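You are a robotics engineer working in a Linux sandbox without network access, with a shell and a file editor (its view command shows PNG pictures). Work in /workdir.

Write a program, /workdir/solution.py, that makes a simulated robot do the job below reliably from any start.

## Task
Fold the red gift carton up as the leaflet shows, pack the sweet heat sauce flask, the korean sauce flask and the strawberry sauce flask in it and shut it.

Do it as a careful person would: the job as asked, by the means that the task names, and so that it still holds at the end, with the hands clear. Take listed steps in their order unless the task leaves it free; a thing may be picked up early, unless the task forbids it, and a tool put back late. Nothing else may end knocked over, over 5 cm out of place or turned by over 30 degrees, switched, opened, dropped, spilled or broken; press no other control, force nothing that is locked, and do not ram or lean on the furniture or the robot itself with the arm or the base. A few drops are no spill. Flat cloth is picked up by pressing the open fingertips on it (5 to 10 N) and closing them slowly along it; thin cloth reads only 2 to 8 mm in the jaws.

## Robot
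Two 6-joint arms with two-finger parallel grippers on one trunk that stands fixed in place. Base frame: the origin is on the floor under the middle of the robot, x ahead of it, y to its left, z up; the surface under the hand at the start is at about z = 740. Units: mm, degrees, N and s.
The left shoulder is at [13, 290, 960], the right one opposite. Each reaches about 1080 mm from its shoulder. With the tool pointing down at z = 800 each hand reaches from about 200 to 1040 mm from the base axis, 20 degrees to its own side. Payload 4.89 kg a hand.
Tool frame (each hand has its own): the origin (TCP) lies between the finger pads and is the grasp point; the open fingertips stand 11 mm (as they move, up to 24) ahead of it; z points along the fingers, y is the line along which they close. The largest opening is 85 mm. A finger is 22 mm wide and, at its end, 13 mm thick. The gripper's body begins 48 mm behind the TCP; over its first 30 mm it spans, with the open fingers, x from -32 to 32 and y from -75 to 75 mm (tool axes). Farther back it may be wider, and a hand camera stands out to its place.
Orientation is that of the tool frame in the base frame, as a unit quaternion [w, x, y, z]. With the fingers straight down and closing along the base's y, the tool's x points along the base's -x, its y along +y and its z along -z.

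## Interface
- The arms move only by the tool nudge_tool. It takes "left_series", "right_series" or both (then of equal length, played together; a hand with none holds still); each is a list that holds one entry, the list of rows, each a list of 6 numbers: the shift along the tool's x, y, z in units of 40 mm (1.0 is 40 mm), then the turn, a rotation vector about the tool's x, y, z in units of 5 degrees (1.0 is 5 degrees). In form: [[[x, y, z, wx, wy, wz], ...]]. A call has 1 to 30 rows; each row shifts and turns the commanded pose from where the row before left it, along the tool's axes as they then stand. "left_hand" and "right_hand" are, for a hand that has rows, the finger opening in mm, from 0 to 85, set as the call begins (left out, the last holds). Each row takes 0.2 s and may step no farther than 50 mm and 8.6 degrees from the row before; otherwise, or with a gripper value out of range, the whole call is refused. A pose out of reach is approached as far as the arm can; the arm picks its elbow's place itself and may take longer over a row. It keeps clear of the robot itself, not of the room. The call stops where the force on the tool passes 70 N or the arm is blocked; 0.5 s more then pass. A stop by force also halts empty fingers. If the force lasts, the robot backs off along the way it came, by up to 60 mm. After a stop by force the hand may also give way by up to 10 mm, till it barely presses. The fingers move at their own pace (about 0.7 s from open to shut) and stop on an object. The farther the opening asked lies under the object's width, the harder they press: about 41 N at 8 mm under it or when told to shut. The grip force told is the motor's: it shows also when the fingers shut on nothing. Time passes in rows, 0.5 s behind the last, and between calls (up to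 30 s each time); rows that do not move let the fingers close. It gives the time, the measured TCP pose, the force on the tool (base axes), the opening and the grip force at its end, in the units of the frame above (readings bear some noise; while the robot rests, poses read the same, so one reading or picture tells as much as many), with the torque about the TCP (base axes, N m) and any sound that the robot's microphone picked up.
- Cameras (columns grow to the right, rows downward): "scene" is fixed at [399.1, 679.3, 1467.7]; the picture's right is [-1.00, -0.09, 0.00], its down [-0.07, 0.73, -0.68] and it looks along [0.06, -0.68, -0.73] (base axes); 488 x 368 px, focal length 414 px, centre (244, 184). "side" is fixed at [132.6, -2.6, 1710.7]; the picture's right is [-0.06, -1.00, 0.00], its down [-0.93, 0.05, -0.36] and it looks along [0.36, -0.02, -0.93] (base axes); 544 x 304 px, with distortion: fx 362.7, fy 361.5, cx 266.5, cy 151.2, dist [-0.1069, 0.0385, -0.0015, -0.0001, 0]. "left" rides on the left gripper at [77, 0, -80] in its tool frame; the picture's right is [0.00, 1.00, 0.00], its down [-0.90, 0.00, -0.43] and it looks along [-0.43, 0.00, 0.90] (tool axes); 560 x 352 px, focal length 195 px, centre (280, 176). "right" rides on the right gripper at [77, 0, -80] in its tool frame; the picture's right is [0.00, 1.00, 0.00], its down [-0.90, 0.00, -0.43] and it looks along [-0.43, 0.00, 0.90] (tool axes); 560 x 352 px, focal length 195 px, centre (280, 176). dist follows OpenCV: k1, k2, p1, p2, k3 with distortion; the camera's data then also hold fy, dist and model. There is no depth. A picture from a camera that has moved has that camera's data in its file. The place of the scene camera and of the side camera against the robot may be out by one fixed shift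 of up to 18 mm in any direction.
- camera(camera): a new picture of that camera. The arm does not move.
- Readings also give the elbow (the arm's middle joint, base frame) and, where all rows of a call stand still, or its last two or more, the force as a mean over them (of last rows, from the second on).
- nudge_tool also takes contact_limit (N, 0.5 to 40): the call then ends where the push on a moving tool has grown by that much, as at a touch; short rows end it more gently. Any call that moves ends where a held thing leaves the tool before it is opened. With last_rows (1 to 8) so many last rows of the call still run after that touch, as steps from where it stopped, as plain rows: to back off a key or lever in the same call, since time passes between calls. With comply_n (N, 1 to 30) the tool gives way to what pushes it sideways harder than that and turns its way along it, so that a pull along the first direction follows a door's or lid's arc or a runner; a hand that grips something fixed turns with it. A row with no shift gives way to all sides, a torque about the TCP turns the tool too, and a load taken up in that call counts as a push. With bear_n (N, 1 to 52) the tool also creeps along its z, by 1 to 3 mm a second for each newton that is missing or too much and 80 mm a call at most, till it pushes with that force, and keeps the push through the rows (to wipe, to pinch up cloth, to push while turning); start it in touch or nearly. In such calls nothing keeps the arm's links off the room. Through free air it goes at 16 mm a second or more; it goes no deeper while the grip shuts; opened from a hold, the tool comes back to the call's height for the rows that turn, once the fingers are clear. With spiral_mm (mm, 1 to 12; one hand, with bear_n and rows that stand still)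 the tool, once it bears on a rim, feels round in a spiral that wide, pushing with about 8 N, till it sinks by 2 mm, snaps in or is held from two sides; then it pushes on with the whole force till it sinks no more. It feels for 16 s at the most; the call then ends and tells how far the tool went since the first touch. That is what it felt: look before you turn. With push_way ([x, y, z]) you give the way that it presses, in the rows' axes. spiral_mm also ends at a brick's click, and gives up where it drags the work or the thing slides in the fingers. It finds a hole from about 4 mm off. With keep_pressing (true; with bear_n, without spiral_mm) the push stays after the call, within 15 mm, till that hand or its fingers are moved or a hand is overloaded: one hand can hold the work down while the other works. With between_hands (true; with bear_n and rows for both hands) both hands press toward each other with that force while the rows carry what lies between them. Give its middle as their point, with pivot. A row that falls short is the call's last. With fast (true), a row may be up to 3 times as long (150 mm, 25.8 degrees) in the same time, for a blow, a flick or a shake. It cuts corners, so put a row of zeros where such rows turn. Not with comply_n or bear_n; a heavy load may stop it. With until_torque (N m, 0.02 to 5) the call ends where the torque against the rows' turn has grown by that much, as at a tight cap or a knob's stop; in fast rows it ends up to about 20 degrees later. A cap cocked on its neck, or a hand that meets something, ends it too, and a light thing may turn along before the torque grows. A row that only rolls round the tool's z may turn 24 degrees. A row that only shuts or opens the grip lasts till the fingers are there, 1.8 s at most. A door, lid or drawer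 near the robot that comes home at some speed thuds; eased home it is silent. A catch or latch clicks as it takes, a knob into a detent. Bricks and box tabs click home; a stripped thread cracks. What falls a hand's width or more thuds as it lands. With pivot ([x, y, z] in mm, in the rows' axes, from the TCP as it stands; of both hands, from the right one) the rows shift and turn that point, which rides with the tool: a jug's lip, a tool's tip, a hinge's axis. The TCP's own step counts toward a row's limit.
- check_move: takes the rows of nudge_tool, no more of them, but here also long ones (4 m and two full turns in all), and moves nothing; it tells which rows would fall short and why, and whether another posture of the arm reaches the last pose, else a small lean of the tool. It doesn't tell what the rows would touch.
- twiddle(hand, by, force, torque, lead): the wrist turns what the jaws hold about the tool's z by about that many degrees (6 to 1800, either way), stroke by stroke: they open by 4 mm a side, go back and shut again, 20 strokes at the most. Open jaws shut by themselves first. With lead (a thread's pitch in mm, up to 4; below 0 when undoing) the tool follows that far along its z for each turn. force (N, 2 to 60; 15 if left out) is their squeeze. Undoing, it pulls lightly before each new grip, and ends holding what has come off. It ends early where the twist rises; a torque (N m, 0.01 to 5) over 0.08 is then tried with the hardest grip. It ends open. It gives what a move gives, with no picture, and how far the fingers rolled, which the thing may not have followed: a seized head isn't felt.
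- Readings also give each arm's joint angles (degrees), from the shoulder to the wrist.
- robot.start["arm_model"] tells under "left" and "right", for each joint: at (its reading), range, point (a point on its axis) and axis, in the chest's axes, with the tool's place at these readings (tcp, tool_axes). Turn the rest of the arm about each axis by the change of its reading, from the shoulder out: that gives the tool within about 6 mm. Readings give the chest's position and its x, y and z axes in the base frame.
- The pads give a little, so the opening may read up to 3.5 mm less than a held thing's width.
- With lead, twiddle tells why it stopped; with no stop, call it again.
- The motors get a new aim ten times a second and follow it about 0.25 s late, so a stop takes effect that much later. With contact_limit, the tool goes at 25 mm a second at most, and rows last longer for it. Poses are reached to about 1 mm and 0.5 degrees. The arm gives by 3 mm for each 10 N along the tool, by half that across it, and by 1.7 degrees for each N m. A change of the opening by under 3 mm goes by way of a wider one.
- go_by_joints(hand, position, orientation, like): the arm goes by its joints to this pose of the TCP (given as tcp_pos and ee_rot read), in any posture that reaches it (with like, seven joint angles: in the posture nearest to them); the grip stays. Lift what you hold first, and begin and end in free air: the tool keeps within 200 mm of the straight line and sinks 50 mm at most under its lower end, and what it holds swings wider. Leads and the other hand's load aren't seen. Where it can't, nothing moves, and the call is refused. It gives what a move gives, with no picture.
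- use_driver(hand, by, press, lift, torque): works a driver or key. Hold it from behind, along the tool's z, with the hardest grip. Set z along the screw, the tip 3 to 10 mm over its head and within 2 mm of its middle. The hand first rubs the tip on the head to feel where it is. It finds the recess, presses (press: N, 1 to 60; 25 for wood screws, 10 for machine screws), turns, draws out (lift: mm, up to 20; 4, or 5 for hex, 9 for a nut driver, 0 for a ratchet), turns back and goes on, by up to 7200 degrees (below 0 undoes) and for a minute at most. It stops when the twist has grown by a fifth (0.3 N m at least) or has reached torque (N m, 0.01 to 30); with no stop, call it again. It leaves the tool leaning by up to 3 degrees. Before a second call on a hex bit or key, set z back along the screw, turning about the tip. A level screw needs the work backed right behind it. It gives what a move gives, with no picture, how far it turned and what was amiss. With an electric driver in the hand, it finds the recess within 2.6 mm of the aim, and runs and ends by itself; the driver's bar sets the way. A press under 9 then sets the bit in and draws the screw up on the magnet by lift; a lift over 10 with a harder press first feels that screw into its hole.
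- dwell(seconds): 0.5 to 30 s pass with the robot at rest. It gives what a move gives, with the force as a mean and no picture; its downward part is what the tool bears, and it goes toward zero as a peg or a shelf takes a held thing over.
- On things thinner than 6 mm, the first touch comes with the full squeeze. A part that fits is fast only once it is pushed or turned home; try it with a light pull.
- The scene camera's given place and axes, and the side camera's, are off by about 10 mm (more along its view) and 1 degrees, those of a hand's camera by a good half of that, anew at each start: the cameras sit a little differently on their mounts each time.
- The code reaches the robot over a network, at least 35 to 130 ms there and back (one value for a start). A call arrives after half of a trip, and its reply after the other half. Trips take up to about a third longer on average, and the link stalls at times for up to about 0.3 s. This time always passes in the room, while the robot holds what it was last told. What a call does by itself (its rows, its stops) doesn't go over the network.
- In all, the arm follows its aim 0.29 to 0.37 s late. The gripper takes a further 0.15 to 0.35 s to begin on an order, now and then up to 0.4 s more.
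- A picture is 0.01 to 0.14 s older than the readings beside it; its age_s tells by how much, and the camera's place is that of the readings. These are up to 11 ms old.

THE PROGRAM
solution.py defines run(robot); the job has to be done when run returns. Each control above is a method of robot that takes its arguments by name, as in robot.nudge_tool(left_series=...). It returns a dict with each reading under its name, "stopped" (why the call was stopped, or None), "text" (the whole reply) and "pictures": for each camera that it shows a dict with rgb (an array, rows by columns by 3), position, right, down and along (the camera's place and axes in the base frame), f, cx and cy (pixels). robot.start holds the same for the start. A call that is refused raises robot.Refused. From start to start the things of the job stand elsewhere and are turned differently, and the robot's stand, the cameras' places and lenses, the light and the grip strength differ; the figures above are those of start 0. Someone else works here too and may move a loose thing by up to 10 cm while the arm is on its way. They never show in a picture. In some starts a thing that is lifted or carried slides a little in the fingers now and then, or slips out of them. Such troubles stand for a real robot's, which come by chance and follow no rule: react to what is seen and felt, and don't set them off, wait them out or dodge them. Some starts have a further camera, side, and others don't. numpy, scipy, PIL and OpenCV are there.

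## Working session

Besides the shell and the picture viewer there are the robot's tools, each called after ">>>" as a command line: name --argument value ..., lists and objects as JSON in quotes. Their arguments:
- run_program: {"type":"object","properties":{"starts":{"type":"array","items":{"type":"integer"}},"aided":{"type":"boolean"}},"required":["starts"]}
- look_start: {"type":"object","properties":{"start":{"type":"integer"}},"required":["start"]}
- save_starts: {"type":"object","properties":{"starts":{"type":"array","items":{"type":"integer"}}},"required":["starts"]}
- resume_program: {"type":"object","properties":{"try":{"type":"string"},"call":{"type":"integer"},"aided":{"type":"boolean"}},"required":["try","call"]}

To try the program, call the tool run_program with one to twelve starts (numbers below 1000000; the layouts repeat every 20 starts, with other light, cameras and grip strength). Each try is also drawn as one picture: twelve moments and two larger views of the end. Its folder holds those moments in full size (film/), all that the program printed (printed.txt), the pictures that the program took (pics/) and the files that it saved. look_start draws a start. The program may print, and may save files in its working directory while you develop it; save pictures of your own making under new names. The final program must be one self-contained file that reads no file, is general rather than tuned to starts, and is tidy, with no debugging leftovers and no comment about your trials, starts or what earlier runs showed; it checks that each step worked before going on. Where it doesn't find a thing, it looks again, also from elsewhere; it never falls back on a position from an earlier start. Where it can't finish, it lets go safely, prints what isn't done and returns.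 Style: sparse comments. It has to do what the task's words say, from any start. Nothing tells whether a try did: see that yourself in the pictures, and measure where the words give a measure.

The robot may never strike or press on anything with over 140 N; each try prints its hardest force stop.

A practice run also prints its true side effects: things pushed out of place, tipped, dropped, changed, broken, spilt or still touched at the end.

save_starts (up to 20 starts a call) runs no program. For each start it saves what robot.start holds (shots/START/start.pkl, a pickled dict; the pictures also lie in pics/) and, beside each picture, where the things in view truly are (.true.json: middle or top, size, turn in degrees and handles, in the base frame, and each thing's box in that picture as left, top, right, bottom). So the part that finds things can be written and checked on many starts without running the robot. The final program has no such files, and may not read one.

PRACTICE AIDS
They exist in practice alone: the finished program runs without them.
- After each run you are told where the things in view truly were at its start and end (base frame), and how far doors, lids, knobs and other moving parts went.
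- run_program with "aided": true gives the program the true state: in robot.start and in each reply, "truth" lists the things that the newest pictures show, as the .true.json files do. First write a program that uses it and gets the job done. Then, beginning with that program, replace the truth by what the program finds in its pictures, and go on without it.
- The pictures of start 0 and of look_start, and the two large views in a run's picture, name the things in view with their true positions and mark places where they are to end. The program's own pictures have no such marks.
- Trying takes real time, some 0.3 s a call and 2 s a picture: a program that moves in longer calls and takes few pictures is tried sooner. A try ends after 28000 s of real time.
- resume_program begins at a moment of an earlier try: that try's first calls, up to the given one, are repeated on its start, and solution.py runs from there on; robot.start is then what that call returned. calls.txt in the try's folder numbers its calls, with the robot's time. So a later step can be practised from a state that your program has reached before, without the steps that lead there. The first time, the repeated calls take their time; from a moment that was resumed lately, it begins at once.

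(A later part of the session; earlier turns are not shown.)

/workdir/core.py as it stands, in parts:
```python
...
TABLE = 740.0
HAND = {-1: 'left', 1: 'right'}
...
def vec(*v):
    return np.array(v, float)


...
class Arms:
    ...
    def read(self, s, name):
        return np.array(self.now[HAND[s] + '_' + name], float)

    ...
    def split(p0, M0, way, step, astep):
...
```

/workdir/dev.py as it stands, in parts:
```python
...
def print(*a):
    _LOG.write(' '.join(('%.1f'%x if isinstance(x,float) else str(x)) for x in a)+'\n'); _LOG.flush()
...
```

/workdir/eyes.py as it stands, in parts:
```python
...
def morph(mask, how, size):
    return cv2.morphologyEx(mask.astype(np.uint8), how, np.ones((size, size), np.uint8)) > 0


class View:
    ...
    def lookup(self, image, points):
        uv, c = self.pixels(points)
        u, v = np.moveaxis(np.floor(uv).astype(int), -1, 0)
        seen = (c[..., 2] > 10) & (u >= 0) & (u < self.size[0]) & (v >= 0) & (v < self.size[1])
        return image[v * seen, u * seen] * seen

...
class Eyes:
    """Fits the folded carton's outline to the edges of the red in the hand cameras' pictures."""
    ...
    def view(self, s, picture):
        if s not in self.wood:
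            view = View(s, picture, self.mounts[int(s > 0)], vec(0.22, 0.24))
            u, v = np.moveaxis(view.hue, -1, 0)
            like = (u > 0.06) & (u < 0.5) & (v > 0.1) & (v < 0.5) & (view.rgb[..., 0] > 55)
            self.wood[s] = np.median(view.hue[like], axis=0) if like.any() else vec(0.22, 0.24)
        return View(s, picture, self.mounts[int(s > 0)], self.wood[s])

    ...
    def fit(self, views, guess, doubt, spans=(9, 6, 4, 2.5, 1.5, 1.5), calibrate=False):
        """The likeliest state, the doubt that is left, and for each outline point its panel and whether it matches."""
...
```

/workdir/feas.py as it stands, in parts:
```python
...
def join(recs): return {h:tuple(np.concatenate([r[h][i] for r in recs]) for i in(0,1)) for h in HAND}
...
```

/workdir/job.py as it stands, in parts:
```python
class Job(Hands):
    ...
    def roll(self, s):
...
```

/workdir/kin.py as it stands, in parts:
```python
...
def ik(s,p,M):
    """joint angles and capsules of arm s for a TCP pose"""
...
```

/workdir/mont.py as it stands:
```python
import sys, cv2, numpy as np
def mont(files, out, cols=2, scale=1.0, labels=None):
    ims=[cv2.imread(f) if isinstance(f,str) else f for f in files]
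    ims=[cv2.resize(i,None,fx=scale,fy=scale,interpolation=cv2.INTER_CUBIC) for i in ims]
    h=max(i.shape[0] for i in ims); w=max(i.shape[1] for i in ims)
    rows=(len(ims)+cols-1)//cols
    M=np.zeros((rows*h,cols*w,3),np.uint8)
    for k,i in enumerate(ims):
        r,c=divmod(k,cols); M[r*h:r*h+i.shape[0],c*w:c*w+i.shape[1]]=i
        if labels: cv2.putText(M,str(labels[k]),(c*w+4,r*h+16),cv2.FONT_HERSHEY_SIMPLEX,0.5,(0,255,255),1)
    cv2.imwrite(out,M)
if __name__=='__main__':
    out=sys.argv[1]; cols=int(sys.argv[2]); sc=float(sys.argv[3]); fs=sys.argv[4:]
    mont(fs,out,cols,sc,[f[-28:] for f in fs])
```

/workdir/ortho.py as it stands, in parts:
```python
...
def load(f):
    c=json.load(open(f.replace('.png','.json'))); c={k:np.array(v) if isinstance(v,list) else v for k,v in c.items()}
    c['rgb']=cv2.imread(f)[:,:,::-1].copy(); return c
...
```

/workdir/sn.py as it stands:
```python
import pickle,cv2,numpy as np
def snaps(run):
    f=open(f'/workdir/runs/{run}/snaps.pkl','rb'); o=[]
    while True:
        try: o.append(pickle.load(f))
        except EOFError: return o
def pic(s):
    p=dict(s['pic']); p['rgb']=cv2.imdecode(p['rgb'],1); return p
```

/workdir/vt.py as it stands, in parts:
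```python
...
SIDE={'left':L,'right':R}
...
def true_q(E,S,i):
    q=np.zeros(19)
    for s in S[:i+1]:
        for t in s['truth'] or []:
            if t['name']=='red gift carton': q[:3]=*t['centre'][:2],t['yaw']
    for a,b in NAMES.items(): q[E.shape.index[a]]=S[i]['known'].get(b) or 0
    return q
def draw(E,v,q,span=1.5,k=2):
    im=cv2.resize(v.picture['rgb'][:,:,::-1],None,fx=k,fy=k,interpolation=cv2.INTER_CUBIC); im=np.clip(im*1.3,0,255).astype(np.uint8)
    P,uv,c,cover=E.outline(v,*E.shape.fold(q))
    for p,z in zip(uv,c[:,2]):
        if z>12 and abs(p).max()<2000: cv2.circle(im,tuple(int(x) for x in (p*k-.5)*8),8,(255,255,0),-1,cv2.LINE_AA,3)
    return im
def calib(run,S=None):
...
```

View /workdir/v/a.png

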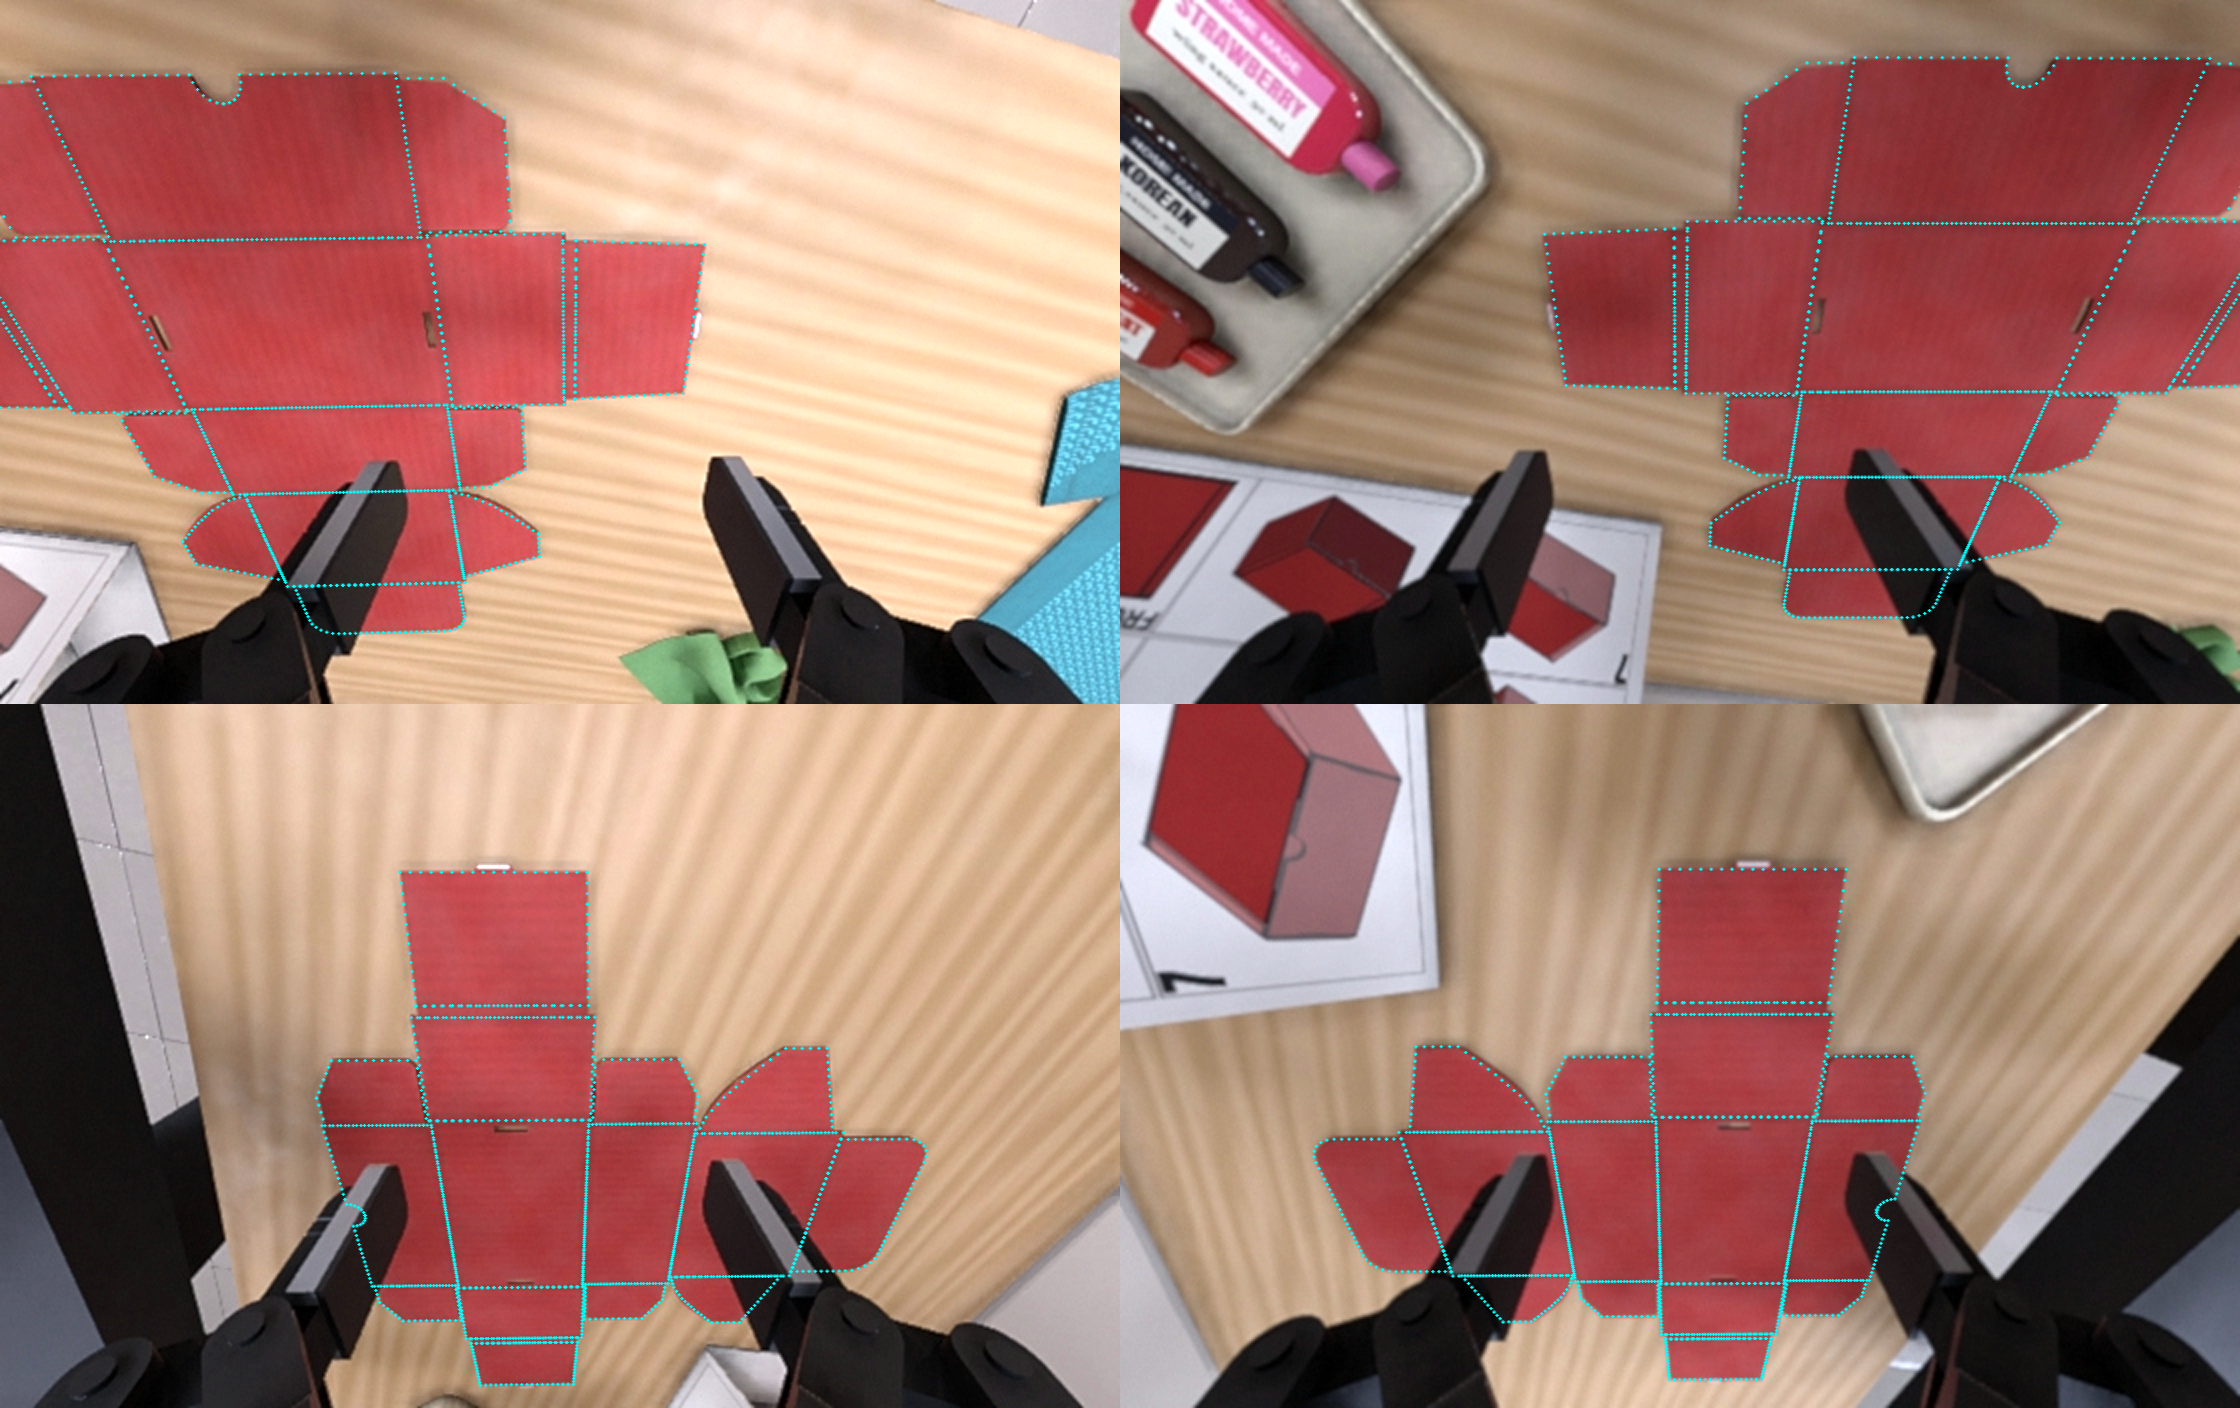

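```bash
cd /workdir; cat > vt2.py <<'E'
from vt import *
rng=np.random.default_rng(0)
run=sys.argv[1]; E,S,V,q=calib(run)
short={k:''.join(w[0] for w in k.split()) if ' ' in k else k[:2] for k in E.shape.index}
ims=[];lab=[]; want=[int(a) for a in sys.argv[2:]]
for i,s in enumerate(S):
    if s['cam'] not in SIDE or i<14 or (want and i not in want): continue
    if not want and not (s['tag'].startswith('travel') or s['tag'] in('drag','free','slid','packed','shut','left','clear','wing free','flap free','let go','held','holding','narrow') or s['tag'].startswith('[44')): continue
    v=E.view(SIDE[s['cam']],pic(s)); tq=true_q(E,S,min(i+1,len(S)-1) if S[min(i+1,len(S)-1)]['tag']==s['tag'] else i)
    sd=np.r_[3,3,1,np.where(abs(tq[3:])>5,5,.3)]
    g=tq+sd*rng.normal(size=19)*.8; t=time.time()
    q,e,pan,hit=E.fit([v],g,sd)
    print('%3d %-18s %s'%(i,s['tag'],s['cam'][0]),(q-tq)[:3],e[:3],'%.2f %3d'%(hit.mean(),len(hit)),' '.join('%s%+d(%d)'%(short[k],round(q[j]-tq[j]),round(e[j])) for k,j in E.shape.index.items() if sd[j]>1 and (e[j]<3)))
    if want: ims.append(draw(E,v,q)); lab.append('%d %s'%(i,s['tag']))
if want: mont(ims,'v/b.png',2,.85,lab)
E
python3 vt2.py 044_start27
```

```text
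044_start27 survey [405.7 249.  -80.8] [403. 247. -81.] 4.0s [ 1.8 -3.7  5.3  0.5  0.6  0.4 -2.5  1.4  1.8 -0.  -0.4 -0.1] [18.  19.1] [16.2 17.8]
   calib [414.5 242.  -77.3] [415. 241. -77.] [1.4 1.6 0.6] [ 1.2 -4.9  4.2  0.7  0.4  0.9 -5.8 -3.1  2.7  0.2 -0.1  0.4] 0.99 1390 0.3s [0.25, 0.29, 0.3, 0.3, 0.26, 0.23]
 14 travel back_wall   r [-2.1  1.7 -0.4] [0.9 1.2 0.3] 1.00 104 
 15 travel back_wall   l [ 0.7  1.3 -0.2] [0.4 0.7 0.2] 1.00  58 
 19 travel back_wall   l [ 1.   1.9 -0.1] [0.6 0.5 0.2] 0.99 166 fl+0(1)
 20 travel back_wall   r [-0.2 -0.5 -0.2] [0.4 0.5 0.1] 1.00 208 fl-1(1)
 21 travel hold_side   r [-0.2 -0.2 -0.2] [0.4 0.5 0.1] 0.99 215 fl+0(1)
 26 slid               l [-0.3  0.5 -0.1] [0.4 0.4 0.1] 0.90 132 ba+0(0)
 36 travel drag        l [-0.3  1.3  0.3] [0.3 0.4 0.1] 1.00  85 
 37 travel drag        r [-0.1 -0.7 -0. ] [1.1 0.4 0.3] 1.00  62 
 38 drag               l [0.4 1.6 0.3] [0.6 0.4 0.2] 0.96  72 
 39 drag               r [ 0.  -0.   0.2] [1.1 0.5 0.3] 0.96  72 
 40 travel front_wall  l [ 1.1 -3.1 -0. ] [0.6 2.6 0.2] 0.90 119 ba+1(3)
 41 travel front_wall  r [-1.  -0.2  0.2] [0.4 0.5 0.2] 0.98  99 
 45 travel hold_side   l [0.5 0.5 0.3] [0.4 0.4 0.1] 0.95 176 fr+0(0) ba+2(1) lbe-5(3)
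 48 free               r [-0.4 -0.3 -0.4] [0.5 0.7 0.2] 0.94 114 fr-1(1) lfe+5(3) rfe+0(2) rbe+0(2)
 51 travel first       r [-0.6 -0.3 -0.6] [0.4 0.5 0.1] 0.96 170 fr-2(1) ba+0(1) rfe+2(3) rbe+0(2)
 52 travel hold_side   r [-0.4 -0.4 -0.5] [0.4 0.6 0.1] 0.97 166 fr+0(2) ba+0(1) rbe-1(2)
 53 travel ears        l [ 0.8  0.3 -0.7] [0.6 0.9 0.2] 0.72 263 fr-2(2) ba+3(1) li-3(2) lbe-2(1)
 56 free               l [-0.1  0.5  0.3] [0.2 0.5 0.1] 0.92 207 fr+0(0) ba+0(1) lfe-1(1) lbe+0(2) rfe+1(1)
 57 travel ears        l [0.6 0.5 0.4] [0.4 0.7 0.2] 0.86 111 fr-2(2) ba+3(1) lfe+1(2) lbe+0(2)
 60 free               l [0.2 0.8 0.4] [0.3 0.8 0.2] 0.98 163 ba+2(1) lbe+1(1) rfe-1(2) rbe+0(1)
 63 travel hold_side   l [-1.   0.9 -0. ] [0.8 0.4 0.3] 1.00  90 fr+2(2) ba-1(1)
 64 travel ears        r [ 1.4 -0.2 -0.1] [0.8 1.1 0.2] 0.89 207 fr-1(2) ba+4(1) li-4(1) rbe-5(2)
 67 free               r [ 0.  -0.8  0.3] [0.4 0.5 0.1] 0.96 157 fr+0(0) ba+2(1) li-3(2) lbe-2(2) rfe-1(1) rbe+0(1)
 68 travel ears        r [ 0.1 -1.1 -0.1] [0.4 0.7 0.2] 0.96 119 fr+0(0) ba+4(1) rfe+1(1) rbe+2(2)
 71 free               r [-0.8  0.6 -0.3] [0.3 0.8 0.1] 0.90 175 ba+1(1) lbe+1(2) rbe-2(2)
 74 travel outer_wall  r [-0.3  0.   0.1] [0.5 1.7 0.2] 0.65  93 ba+1(2) rbe-1(2)
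 75 travel outer_wall  l [0.6 0.5 0.5] [2.3 1.1 0.6] 0.79  19 
 79 travel outer_wall  l [-0.7  1.6 -0.7] [0.4 1.2 0.2] 0.94 223 fr+5(2) ba+1(1) li-1(1) li+0(1)
 80 [44. 30. 22.]      l [-0.1  2.1 -0.2] [0.6 1.2 0.3] 0.95 131 fr+1(1) ba+1(2) li+0(2) lo+1(1)
 83 travel outer_wall  l [-0.7 -0.5 -0.3] [0.3 1.4 0.2] 0.95 129 fr-2(0) ba+1(1) lbe-1(2) lo+1(2) rbe+2(3)
 84 travel outer_wall  r [-0.3  0.2 -0.1] [2.2 1.2 0.6] 1.00  13 
 88 travel outer_wall  r [ 0.2 -2.3 -0.7] [0.4 1.1 0.2] 0.94 212 fr+0(1) ba+1(1) li-1(1) ri+0(1)
 89 [44. 30. 22.]      r [-1.   0.2 -0.8] [0.5 1.1 0.2] 0.97 124 fr+1(0) ba+1(1) li-1(2) ro+0(1)
 92 travel roll        r [-1.2 -1.5 -0.6] [0.7 1.2 0.3] 0.95 146 fr+1(1) ba+0(1) li+0(2) ro+2(1) ri-2(1)
 95 narrow             r [-0.9 -0.6  0.2] [0.8 0.4 0.2] 0.84  79 fr+1(1) ba+1(3)
 96 travel seat        l [ 0.7 -0.4 -0.3] [0.6 0.5 0.2] 0.90 143 fr+0(1) ba+1(1) lbe-1(2) lo+1(1) li-4(1) ro-1(1)
100 left               l [-0.2 -0.1  0.6] [0.7 0.6 0.3] 0.99 116 fr+0(1) ba+2(1) lbe-1(2) lo+1(1) li-5(2)
101 travel seat        l [0.4 0.3 0.8] [0.4 0.7 0.3] 0.97 124 fr-1(1) ba+0(2) li-4(3) lbe+1(2) lo+1(1) li-3(2) ro-1(1)
105 left               l [ 0.1  1.  -0.1] [0.3 0.8 0.3] 0.96 129 fr-1(1) ba+1(2) lbe+2(2) lo+1(1) li-2(2) ro-1(1)
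106 travel sides       l [ 0.5  0.4 -0.4] [0.3 1.7 0.3] 0.97  68 fr-1(1) ba-1(3) lbe+0(2) lo+0(1)
107 held               l [ 0.2  3.3 -0.3] [0.3 1.9 0.3] 1.00  50 fr-1(1)
108 held               r [ 0.   1.6 -0.5] [0.3 0.9 0.2] 0.95 109 fr-3(1) ba+7(3) rfe-6(2) ro-2(1)
117 travel roll        l [ 0.4  0.2 -0.6] [0.4 1.  0.3] 0.91 202 fr+3(2) ba-2(1) li+3(1) lo+1(1) li+2(2) ro-1(2)
120 narrow             l [ 0.4  0.3 -0.5] [0.3 0.5 0.3] 0.92 109 fr+0(1) ba+2(1) li-3(2) lfe-4(1) lbe-1(2) lo+0(1) ro+0(1)
129 clear              l [ 1.1  0.4 -0.1] [0.3 0.6 0.3] 0.91 141 fr-1(1) ba-1(1) li+2(2) lbe-10(1) lo+0(1) ro+0(1)
130 travel sides       l [ 0.6 -1.3  0.2] [0.4 0.5 0.3] 0.98 147 fr+1(2) ba+3(2) li-6(3) lo-1(1) ro+0(1)
132 clear              r [-0.2  1.2 -0.7] [0.4 0.6 0.3] 0.97 157 fr-1(1) ba+2(1) li-1(1) lo+0(1) rfe+0(2) ro-2(1)
133 travel sides       r [-0.2 -1.  -0.2] [0.4 0.9 0.4] 0.98 126 fr+2(3) ba+0(1) li-1(2) ro+2(2)
134 slid               l [-0.2 -1.3 -0. ] [0.4 0.5 0.4] 0.95 125 ba-1(1) li+1(2) lo-2(1)
135 slid               r [0.  0.7 0.5] [0.4 0.8 0.3] 0.95 128 fr+2(2) ba-1(1) li-2(2) ro+0(2)
137 travel pack        r [-0.7 -1.1 -1.3] [3. 3. 1.] nan   0 
138 packed             r [-0.3  2.  -0.6] [2.2 1.4 0.5] 0.97  70 fr+0(2) ba+2(2) lo+1(1) rfe-10(2) ro-2(1)
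139 travel pack        r [ 1.  -0.8  0.3] [3. 3. 1.] nan   0 
140 packed             r [ 0.2 -0.4 -0.4] [2.1 2.2 0.4] 0.99  77 fr+0(2) ba+1(2) lo-1(2) ro+0(2)
141 travel pack        r [-1.9  0.5  0.9] [3.  2.6 1. ] 0.67   3 
142 packed             r [-3.8 -4.3 -0.3] [2.4 0.4 0.3] 0.92 108 fr+3(2) ba-3(2) lo-4(1) rbe-3(1) ro+3(0)
145 travel raise_lid   l [ 3.9  1.  -0.6] [2.4 0.8 0.2] 0.90 109 ba+2(2) li-2(2) ro+1(1)
146 travel raise_lid   r [ 0.7  2.8 -0.3] [0.3 0.7 0.3] 0.92 132 fr+0(1) ba+1(1) li-1(1) lo+1(1) rfe-7(1) ro-3(1)
151 travel raise_lid   r [-1.6  2.5  0.3] [0.7 0.9 0.3] 0.77 206 fr-2(1) ba-1(1) ro-3(3)
153 travel wing        r [-2.4  3.3 -0.3] [0.4 0.8 0.3] 0.93 209 fr-2(1) ba+1(1) li+0(2) ro-2(2)
155 wing free          r [-1.   2.  -0.2] [0.9 1.  0.6] 0.95 141 fr-2(1) ba+0(1) li-1(2) ro-4(2)
156 let go             l [-0.3 -0.6 -1. ] [0.4 1.  0.3] 0.90 245 ba+5(1) li-5(1) ro+0(1)
157 travel take_lid    r [ 0.4  0.9 -0.6] [1.1 1.  0.6] 1.00  82 fr-1(1) ba+3(1) li-2(2) rw-1(2) ro-2(1)
159 travel wing        l [ 0.2 -0.  -0.3] [0.4 0.8 0.3] 0.97 230 fr+0(1) ba+0(0) lo+1(2)
161 wing free          l [1.3 0.3 0.2] [0.8 0.8 0.5] 0.99 170 fr-1(1) ba+0(0) lo-4(2)
164 travel flap        l [ 0.8 -0.1  0.3] [0.6 0.5 0.5] 1.00 114 fr+0(1) ba+0(0) lo-2(1)
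165 holding            l [-0.8  0.  -0.3] [0.8 0.6 0.7] 0.99  89 fr+0(1) ba+0(0) lbe-10(2) lo-2(1)
168 flap free          r [-1.2 -0.5  0.1] [0.3 0.4 0.3] 0.96 168 fr-1(1) ba+2(2) fl+2(2) lw+0(1) lo+0(1) ro+0(1)
171 travel shut        r [-2.6 -0.5  1.7] [1.  1.1 0.8] 1.00  69 fr+0(1) ba+0(1) li+0(2) ro-1(2)
172 travel shut        l [ 0.8  0.2 -0.6] [0.4 0.4 0.3] 0.95 220 fr-1(1) ba-3(1) li+6(1) fl-4(2) lo+2(1)
189 shut               l [ 0.7 -1.5  0. ] [2.  1.2 0.3] 0.97 107 fr+0(2) ba+0(2) li-1(2) lfe-6(2) lo-4(1) ro+1(1)
190 shut               r [-0.9 -0.6 -0.1] [0.8 1.5 0.7] 0.92  63 ba+0(1) li-5(1) ro+1(2)
193 travel shut        l [ 0.1 -0.5 -0.2] [0.4 0.6 0.3] 0.99 173 fr-1(3) ba+0(1) lbe-7(3) lo-1(1) ro+0(2)
194 travel shut        r [ 0.5  2.1 -0.2] [0.4 0.6 0.3] 1.00 193 fr+1(2) ba+0(1) lo+1(1) rbe-7(2) ro+0(1)
195 shut               l [ 0.1 -0.6 -0.1] [0.4 0.6 0.3] 0.99 166 fr-3(3) ba+0(1) lo-1(1) ro-1(2)
196 shut               r [ 0.4  2.7 -0.3] [0.4 0.6 0.3] 1.00 170 fr+0(2) ba+0(1) lo+1(1) ro+0(1)/workdir/vt2.py:13: RuntimeWarning: Mean of empty slice.
  print('%3d %-18s %s'%(i,s['tag'],s['cam'][0]),(q-tq)[:3],e[:3],'%.2f %3d'%(hit.mean(),len(hit)),' '.join('%s%+d(%d)'%(short[k],round(q[j]-tq[j]),round(e[j])) for k,j in E.shape.index.items() if sd[j]>1 and (e[j]<3)))
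numpy/_core/_methods.py:144: RuntimeWarning: invalid value encountered in scalar divide
  ret = ret.dtype.type(ret / rcount)
```

```bash
cd /workdir; python3 - <<'E'
import json,glob,numpy as np
for n in range(20):
    T={t['name']:t for f in glob.glob(f'shots/{n}/pics/*.true.json') for t in json.load(open(f))['things']}
    if n==0:
        for k,t in T.items():
            if 'carton ' not in k: print(k,{a:b for a,b in t.items() if a not in('name','box')})
    g=lambda w:[t for k,t in T.items() if w in k and 'carton ' not in k][0]
    c,l,t=g('carton'),g('leaflet'),g('tray')
    print(n,c['centre'][:2],c['yaw'],'leaf',l['centre'],l['yaw'],'tray',t['centre'][:2],t['yaw'],[(k[:6],t['centre'][:2]) for k,t in T.items() if not any(w in k for w in('carton','leaflet','tray','flask'))])
E
python3 - <<'E'
import sys; sys.path.insert(0,'/workdir')
from sn import *
S=snaps('044_start27'); last=None
for i,s in enumerate(S):
    for t in s['truth'] or []:
        if 'leaflet' in t['name']:
            v=(t['centre'],t['yaw'])
            if v!=last: print(i,s['tag'],v)
            last=v
E
```

```text
red gift carton {'centre': [472.0, 132.0, 741.0], 'size': [166.0, 103.0, 3.0], 'yaw': -77.0, 'tilt': 0, 'foot_top_z': [740.0, 743.0]}
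sweet heat sauce flask {'centre': [569.0, -274.0, 752.0], 'size': [98.0, 50.0, 17.0], 'yaw': 79.0, 'tilt': 0, 'foot_top_z': [744.0, 761.0]}
korean sauce flask {'centre': [490.0, -254.0, 752.0], 'size': [98.0, 50.0, 17.0], 'yaw': 72.0, 'tilt': 0, 'foot_top_z': [744.0, 761.0]}
strawberry sauce flask {'centre': [410.0, -234.0, 752.0], 'size': [98.0, 50.0, 17.0], 'yaw': 78.0, 'tilt': 0, 'foot_top_z': [744.0, 761.0]}
cream flask tray {'centre': [489.0, -257.0, 747.0], 'size': [160.0, 260.0, 14.0], 'yaw': 76.0, 'tilt': 0, 'foot_top_z': [740.0, 754.0]}
0 start ([716.0, -97.0, 873.0], -89.0)
137 travel pack ([732.0, -94.0, 873.0], -93.0)Traceback (most recent call last):
  File "<stdin>", line 8, in <module>
  File "<stdin>", line 7, in <lambda>
IndexError: list index out of range
```

```bash
cd /workdir; cat dry.py; python3 - <<'E'
import cv2,glob
from mont import mont
fs=[sorted(glob.glob(f'shots/{n}/pics/*scene.png'))[0] for n in (0,1,7,11,12,13)]
mont(fs,'v/a.png',3,1.3,[0,1,7,11,12,13])
E
```

```text
import numpy as np,sys,kin
exec(''.join(open(f).read() for f in('core.py','hands.py','job.py','lid.py')))
class Dry(Job):
    def __init__(s,x,y,yaw):
        s.O,s.C=vec(x,y,TABLE),turn(EZ,yaw); s.gap={L:85.,R:85.}; s.f=np.zeros(3); s.now={}; s.pressing=set()
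        s.P={h:(vec(x,y-h*170,900),tool(-EX)) for h in HAND}; s.K={h:kin.ik(h,*s.P[h]) for h in HAND}; s.reset()
    hard,presses=45,((0,15),)
    def reset(s): s.w={}
    def pose(s,h): return s.P[h]
    def opening(s,h): return s.gap[h]
    def force(s,h): return s.f
    def check(s,*a,**k): pass
    def play(s,ways,gaps=None,step=42,astep=7.5,wait=0,still=0,loaded=False,**o):
        s.gap.update(gaps or {})
        ps={h:s.split(*s.P[h],ways[h] or [s.P[h]],42,7.5) for h in ways}; n=max(map(len,ps.values()))
        if 'push_way' in o: s.f=-s.P[list(ways)[0]][1]@vec(*o['push_way'])*o['bear_n']
        for i in range(n):
            for h in ways:
                s.P[h]=ps[h][min(i,len(ps[h])-1)]; old=s.K[h]['q']; k=s.K[h]=kin.ik(h,*s.P[h]); t=HAND[h][0]
                at=s.C.T@(s.P[h][0]-s.O)
                s.note('reach',817-k['D'],t,at); s.note('own',kin.own(k)[0],t+kin.own(k)[1],at); s.note('low',kin.low(k)[0],t+kin.low(k)[1],at)
                s.note('wrist',kin.wrist(k)[0],t+kin.wrist(k)[1],at); s.note('q7',175-abs(k['q'][5]),t,at); s.note('sing',90-abs(k['q'][4]-90),t,at); s.note('near',k['h'],t,at)
                s.note('deep',-kin.deep(k)[0],t+kin.deep(k)[1],at); s.note('q4',164-k['q'][2],t,at); s.note('jump',-abs(k['q']-old).max(),t,at)
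            s.note('arms',*kin.apart(s.K[L],s.K[R]),at)
        return dict(stopped=None,text='')
    def note(s,k,v,t,at):
        if k not in s.w or v<s.w[k][0]: s.w[k]=(v,t,at)
    def report(s,tag,all=False):
        lim=dict(reach=25,own=72,wrist=45,low=10,q7=10,sing=18,near=200,q4=5,arms=40,jump=-25,deep=-780)
        print('  %-10s'%tag,'  '.join('%s %d %s@%d,%d,%d'%(k,v,t,*at) for k,(v,t,at) in s.w.items() if all or v<lim[k])); s.reset()
if __name__=='__main__':
    steps_=sys.argv[1].split(';')
    for P in eval(sys.argv[2]):
        print(P); b=Dry(*P)
        for st in steps_: eval('b.'+st); b.report(st[:10])
```

View /workdir/v/a.png

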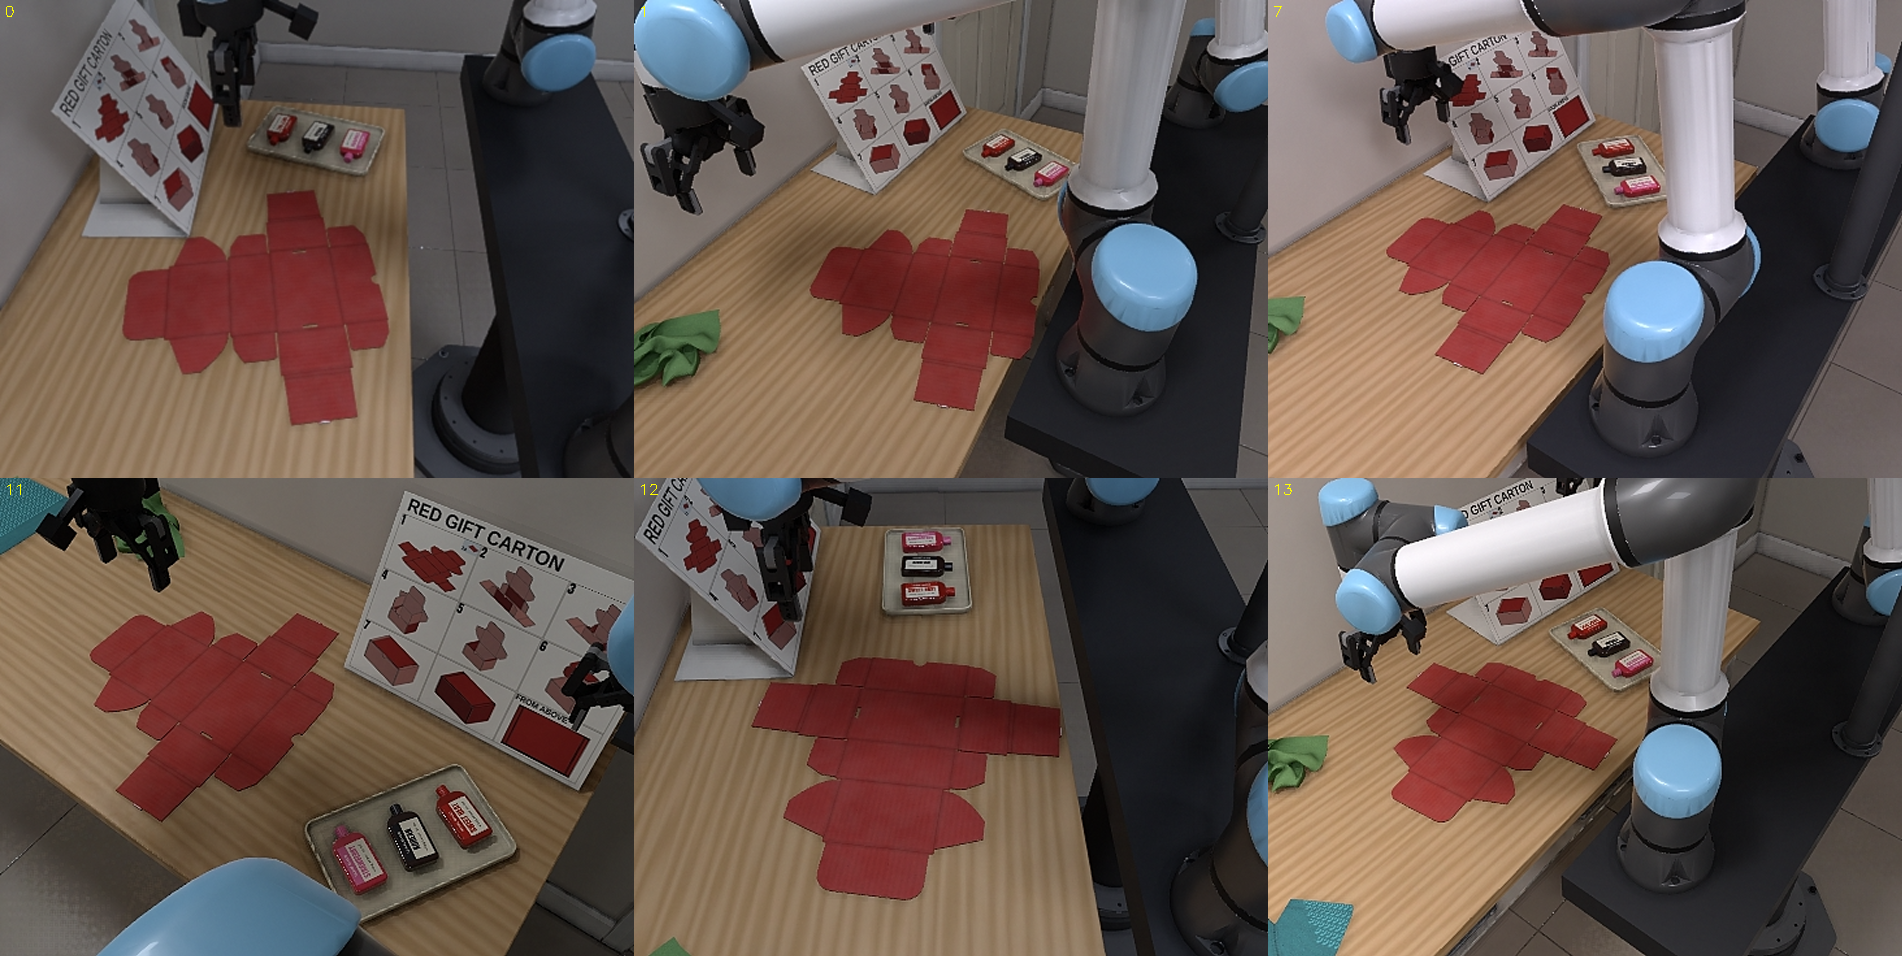

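```bash
cd /workdir; python3 - <<'E'
import json,glob,numpy as np
for n in range(20):
    T={t['name']:t for f in glob.glob(f'shots/{n}/pics/*.true.json') for t in json.load(open(f))['things']}
    g=lambda w:([t for k,t in T.items() if w in k and 'carton ' not in k] or [dict(centre=[],yaw=0,size=0)])[0]
    c,l,t=g('carton'),g('leaflet'),g('tray')
    I=lambda v:[int(x) for x in v]
    print(n,I(c['centre'][:2]),c['yaw'],'leaf',I(l['centre']),l['yaw'],'tray',I(t['centre'][:2]),t['yaw'],[(k[:6],I(t['centre'][:2])) for k,t in T.items() if not any(w in k for w in('carton','leaflet','tray','flask'))])
print(l)
from sn import *
import kin
from scipy.spatial.transform import Rotation as Rot
S=snaps('044_start27')
print([(i,t['centre'][0]) for i,s in enumerate(S) for t in s['truth'] or [] if 'leaflet' in t['name']])
E
```

```text
0 [472, 132] -77.0 leaf [] 0 tray [489, -257] 76.0 []
1 [325, 329] -74.0 leaf [] 0 tray [386, -95] 71.0 [('green ', [714, 691])]
2 [500, 128] -65.0 leaf [] 0 tray [476, -253] -86.0 []
3 [487, 180] -56.0 leaf [] 0 tray [486, -228] -54.0 []
4 [505, 191] -86.0 leaf [] 0 tray [] 0 []
5 [364, 150] -72.0 leaf [] 0 tray [439, -235] 14.0 []
6 [379, 310] -115.0 leaf [] 0 tray [497, -41] -85.0 []
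7 [403, 247] -81.0 leaf [] 0 tray [] 0 []
8 [375, 238] -86.0 leaf [] 0 tray [424, -144] 72.0 []
9 [538, 138] -97.0 leaf [] 0 tray [] 0 []
10 [353, 234] -86.0 leaf [] 0 tray [423, -254] -132.0 []
11 [671, 186] 1.0 leaf [] 0 tray [624, -168] 60.0 []
12 [439, 84] -8.0 leaf [] 0 tray [416, -286] -178.0 []
13 [514, 301] 8.0 leaf [] 0 tray [472, 12] 75.0 []
14 [530, 227] 15.0 leaf [] 0 tray [507, -85] -116.0 []
15 [432, 209] -79.0 leaf [] 0 tray [564, -195] 172.0 []
16 [417, 197] -96.0 leaf [] 0 tray [449, -165] 121.0 []
17 [507, 86] -47.0 leaf [] 0 tray [582, -249] -139.0 []
18 [575, 229] -63.0 leaf [] 0 tray [552, -183] -59.0 []
19 [464, 153] -31.0 leaf [] 0 tray [565, -119] 94.0 []
{'centre': [], 'yaw': 0, 'size': 0}
[(0, 716.0), (1, 716.0), (137, 732.0), (139, 732.0), (193, 732.0), (194, 732.0), (195, 732.0), (196, 732.0), (197, 732.0)]
```

```bash
cd /workdir; cat > t2.py <<'E'
from sn import *
import kin
from scipy.spatial.transform import Rotation as Rot
S=snaps('044_start27')
print([t for t in S[0]['truth'] if 'leaflet' in t['name']])
a=np.array([619.5,0,740]); b=np.array([812,0,1005.]); u=b-a
for i,s in enumerate(S):
    n=s['now']; p=np.array(n['right_tcp_pos']); M=Rot.from_quat(np.roll(n['right_ee_rot'],-1)).as_matrix(); k=kin.ik(1,p,M); best=[]
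    for name,(A,B,r) in k['C'].items():
        P=A+np.linspace(0,1,12)[:,None]*(B-A); t=np.clip((P-a)@u/(u@u),0,1); Q=a+t[:,None]*u; Q[:,1]=np.clip(P[:,1],-307,113)
        d=np.linalg.norm(P-Q,axis=1)-r; best.append((round(d.min()),name,P[d.argmin()].round()))
    m=min(best,key=lambda x:x[0])
    if m[0]<60 and s['cam']=='right': print(i,s['tag'],m)
E
python3 t2.py; python3 - <<'E'
import sys; sys.path.insert(0,'/workdir')
from sn import *; from mont import mont
S=snaps('044_start27')
I=[i for i,s in enumerate(S) if s['cam']=='scene']
ims=[pic(S[i])['rgb'][0:200,80:330,::-1].copy() for i in I[:10]]
mont(ims,'/workdir/v/a.png',5,1.5,['%d %s'%(i,S[i]['tag']) for i in I[:10]])
E
```

```text
[{'name': 'gift carton leaflet', 'centre': [716.0, -97.0, 873.0], 'size': [420.0, 193.0, 265.0], 'yaw': -89.0, 'tilt': 0, 'foot_top_z': [740.0, 1005.0]}]
64 travel ears (15, 'knuck', array([660.,  60., 860.]))
65 fork (16, 'knuck', array([636.,  96., 827.]))
88 travel outer_wall (59, 'knuck', array([557., -62., 793.]))
153 travel wing (51, 'knuck', array([664.,  34., 925.]))
```

View /workdir/v/a.png

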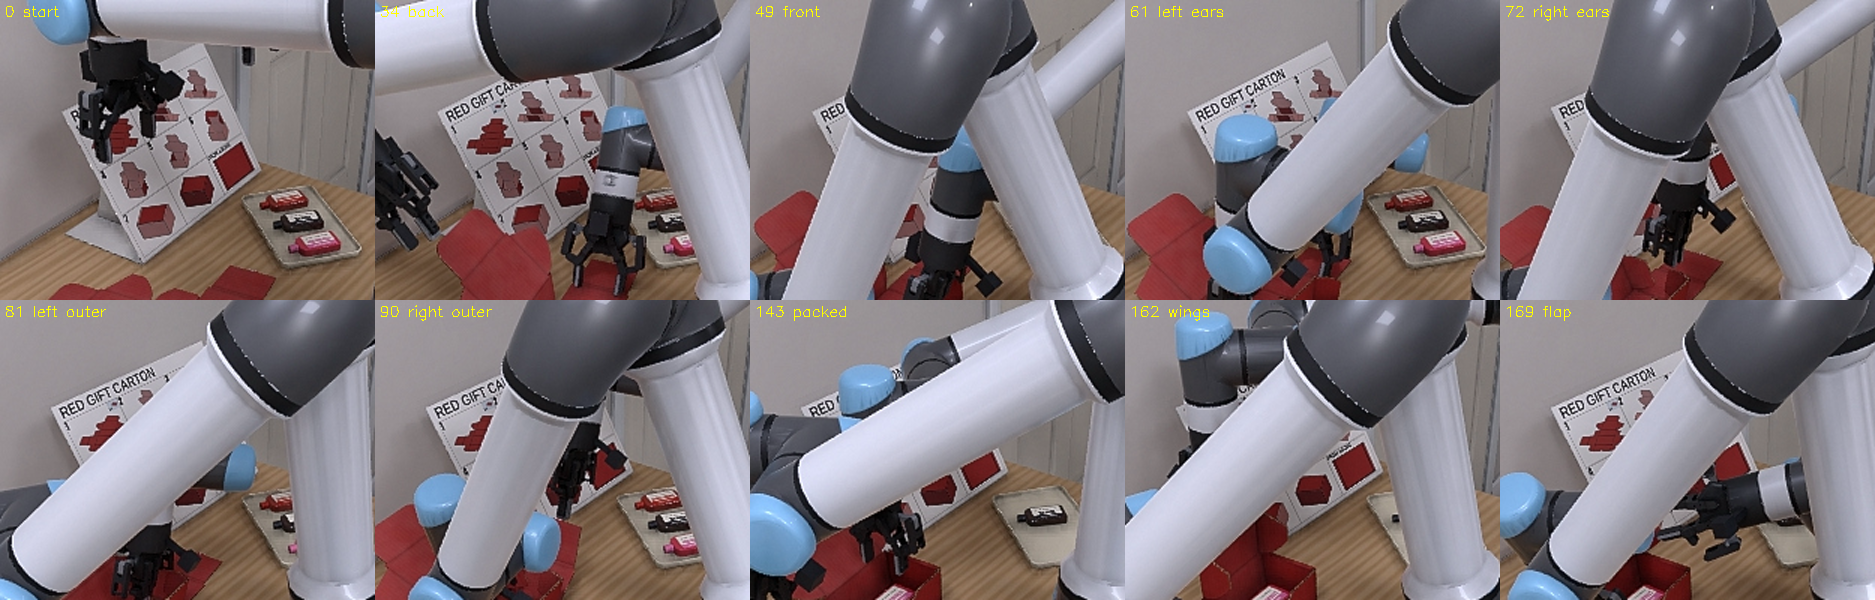

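```bash
cd /workdir; cat > table.py <<'E'


class Table:
    """The free top of the table, as the hand cameras saw it while the blank lay flat."""
    CELL, CORNER = 5, vec(100, -700)

    def __init__(self, views, shape, q):
        x, y = self.CORNER[:, None, None] + self.CELL * np.mgrid[:220, :340]
        cells = np.stack([x, y, np.full(x.shape, TABLE)], -1)
        free = np.any([morph(view.lookup(view.wood, cells), cv2.MORPH_OPEN, 4) for view in views], 0).astype(np.uint8)
        points = self.cell(shape.inside(q, -5)[:, :2])[:, ::-1].round().astype(np.int32)
        for k in range(len(shape.parents)):
            cv2.fillConvexPoly(free, cv2.convexHull(points[shape.panel[shape.straight] == k]), 1)
        parts = cv2.connectedComponents(morph(morph(free, cv2.MORPH_CLOSE, 3), cv2.MORPH_OPEN, 5).astype(np.uint8), connectivity=4)[1]
        self.free = parts == parts[tuple(self.cell(q[:2]).astype(int))]
        wide = x[self.free.sum(1) > 30, 0]
        self.front, self.back = wide.min(), wide.max()
        self.things = self.distance(self.free | (x < self.front + 15))
        self.tall = self.distance(self.free | (x < self.back - 245))

    def cell(self, points):
        return (points - self.CORNER) / self.CELL

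    def distance(self, free):
        outside, inside = (cv2.distanceTransform(m.astype(np.uint8), cv2.DIST_L2, 5) for m in (free, ~free))
        return (outside - inside) * self.CELL

    def room(self, field, points):
        i, j = np.moveaxis(np.clip(self.cell(points).round().astype(int), 0, np.array(field.shape) - 1), -1, 0)
        return field[i, j]
E
cat > tt.py <<'E'
from vt import *
exec(open('/workdir/table.py').read())
def start(n):
    st=pickle.load(open(f'shots/{n}/start.pkl','rb')); E=Eyes()
    V=[E.view(s,st['pictures'][HAND[s]]) for s in HAND]
    T={t['name']:t for f in glob.glob(f'shots/{n}/pics/*.true.json') for t in json.load(open(f))['things']}; c=T['red gift carton']
    q=np.zeros(19); q[:3]=*c['centre'][:2],c['yaw']
    return E,V,q,T
if __name__=='__main__':
    ims=[]
    for n in range(20):
        E,V,q,T=start(n); t=Table(V,E.shape,q); print(n,t.front,t.back,E.wood[L]*100,E.wood[R]*100)
        x,y=t.CORNER[:,None,None]+5*np.mgrid[:220,:340]; cells=np.stack([x,y,x*0+740],-1)
        a,b=(np.stack([v.lookup(v.rgb[...,k],cells) for k in(2,1,0)],-1) for v in V)
        im=np.where((y>20)[...,None]&(a.max(2,keepdims=True)>50),a,b).astype(np.uint8).copy()
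        cv2.drawContours(im,cv2.findContours(t.free.astype(np.uint8),cv2.RETR_LIST,cv2.CHAIN_APPROX_NONE)[0],-1,(255,255,0),1)
        ims.append(im[::-1,::-1].copy())
    mont(ims,'v/a.png',4,1.45,range(20))
E
python3 tt.py
```

```text
0 350.0 960.0 [18.9 24.3] [21.8 25.5]
1 205.0 865.0 [21.  26.9] [18.4 26.3]
2 360.0 965.0 [22.3 24.6] [23.5 26. ]
3 340.0 890.0 [29.8 28.1] [23.2 24.5]
4 380.0 865.0 [20.5 25.8] [23.1 26.2]
5 245.0 905.0 [19.6 27.2] [20.6 26.6]
6 245.0 895.0 [14.8 20.8] [18.6 23.1]
7 280.0 850.0 [16.8 19. ] [25.8 23.2]
8 250.0 890.0 [18.3 24.5] [20.7 25.8]
9 360.0 1010.0 [18.4 24.6] [17.3 24.8]
10 225.0 985.0 [23.3 29.7] [12.2 16.3]
11 415.0 1060.0 [18.1 26.7] [15.7 23. ]
12 295.0 855.0 [18.6 25.3] [18.4 24.4]
13 360.0 915.0 [17.4 25.2] [20.2 26.7]
14 350.0 895.0 [12.3 16.7] [20.6 23.4]
15 310.0 900.0 [18.7 25.7] [22.2 26.3]
16 290.0 845.0 [23. 29.] [21.6 17.9]
17 355.0 1005.0 [20.3 28. ] [17.7 25.8]
18 395.0 1015.0 [19.5 24.1] [18.6 24. ]
19 300.0 960.0 [22.1 24.9] [20.6 26.1]
```

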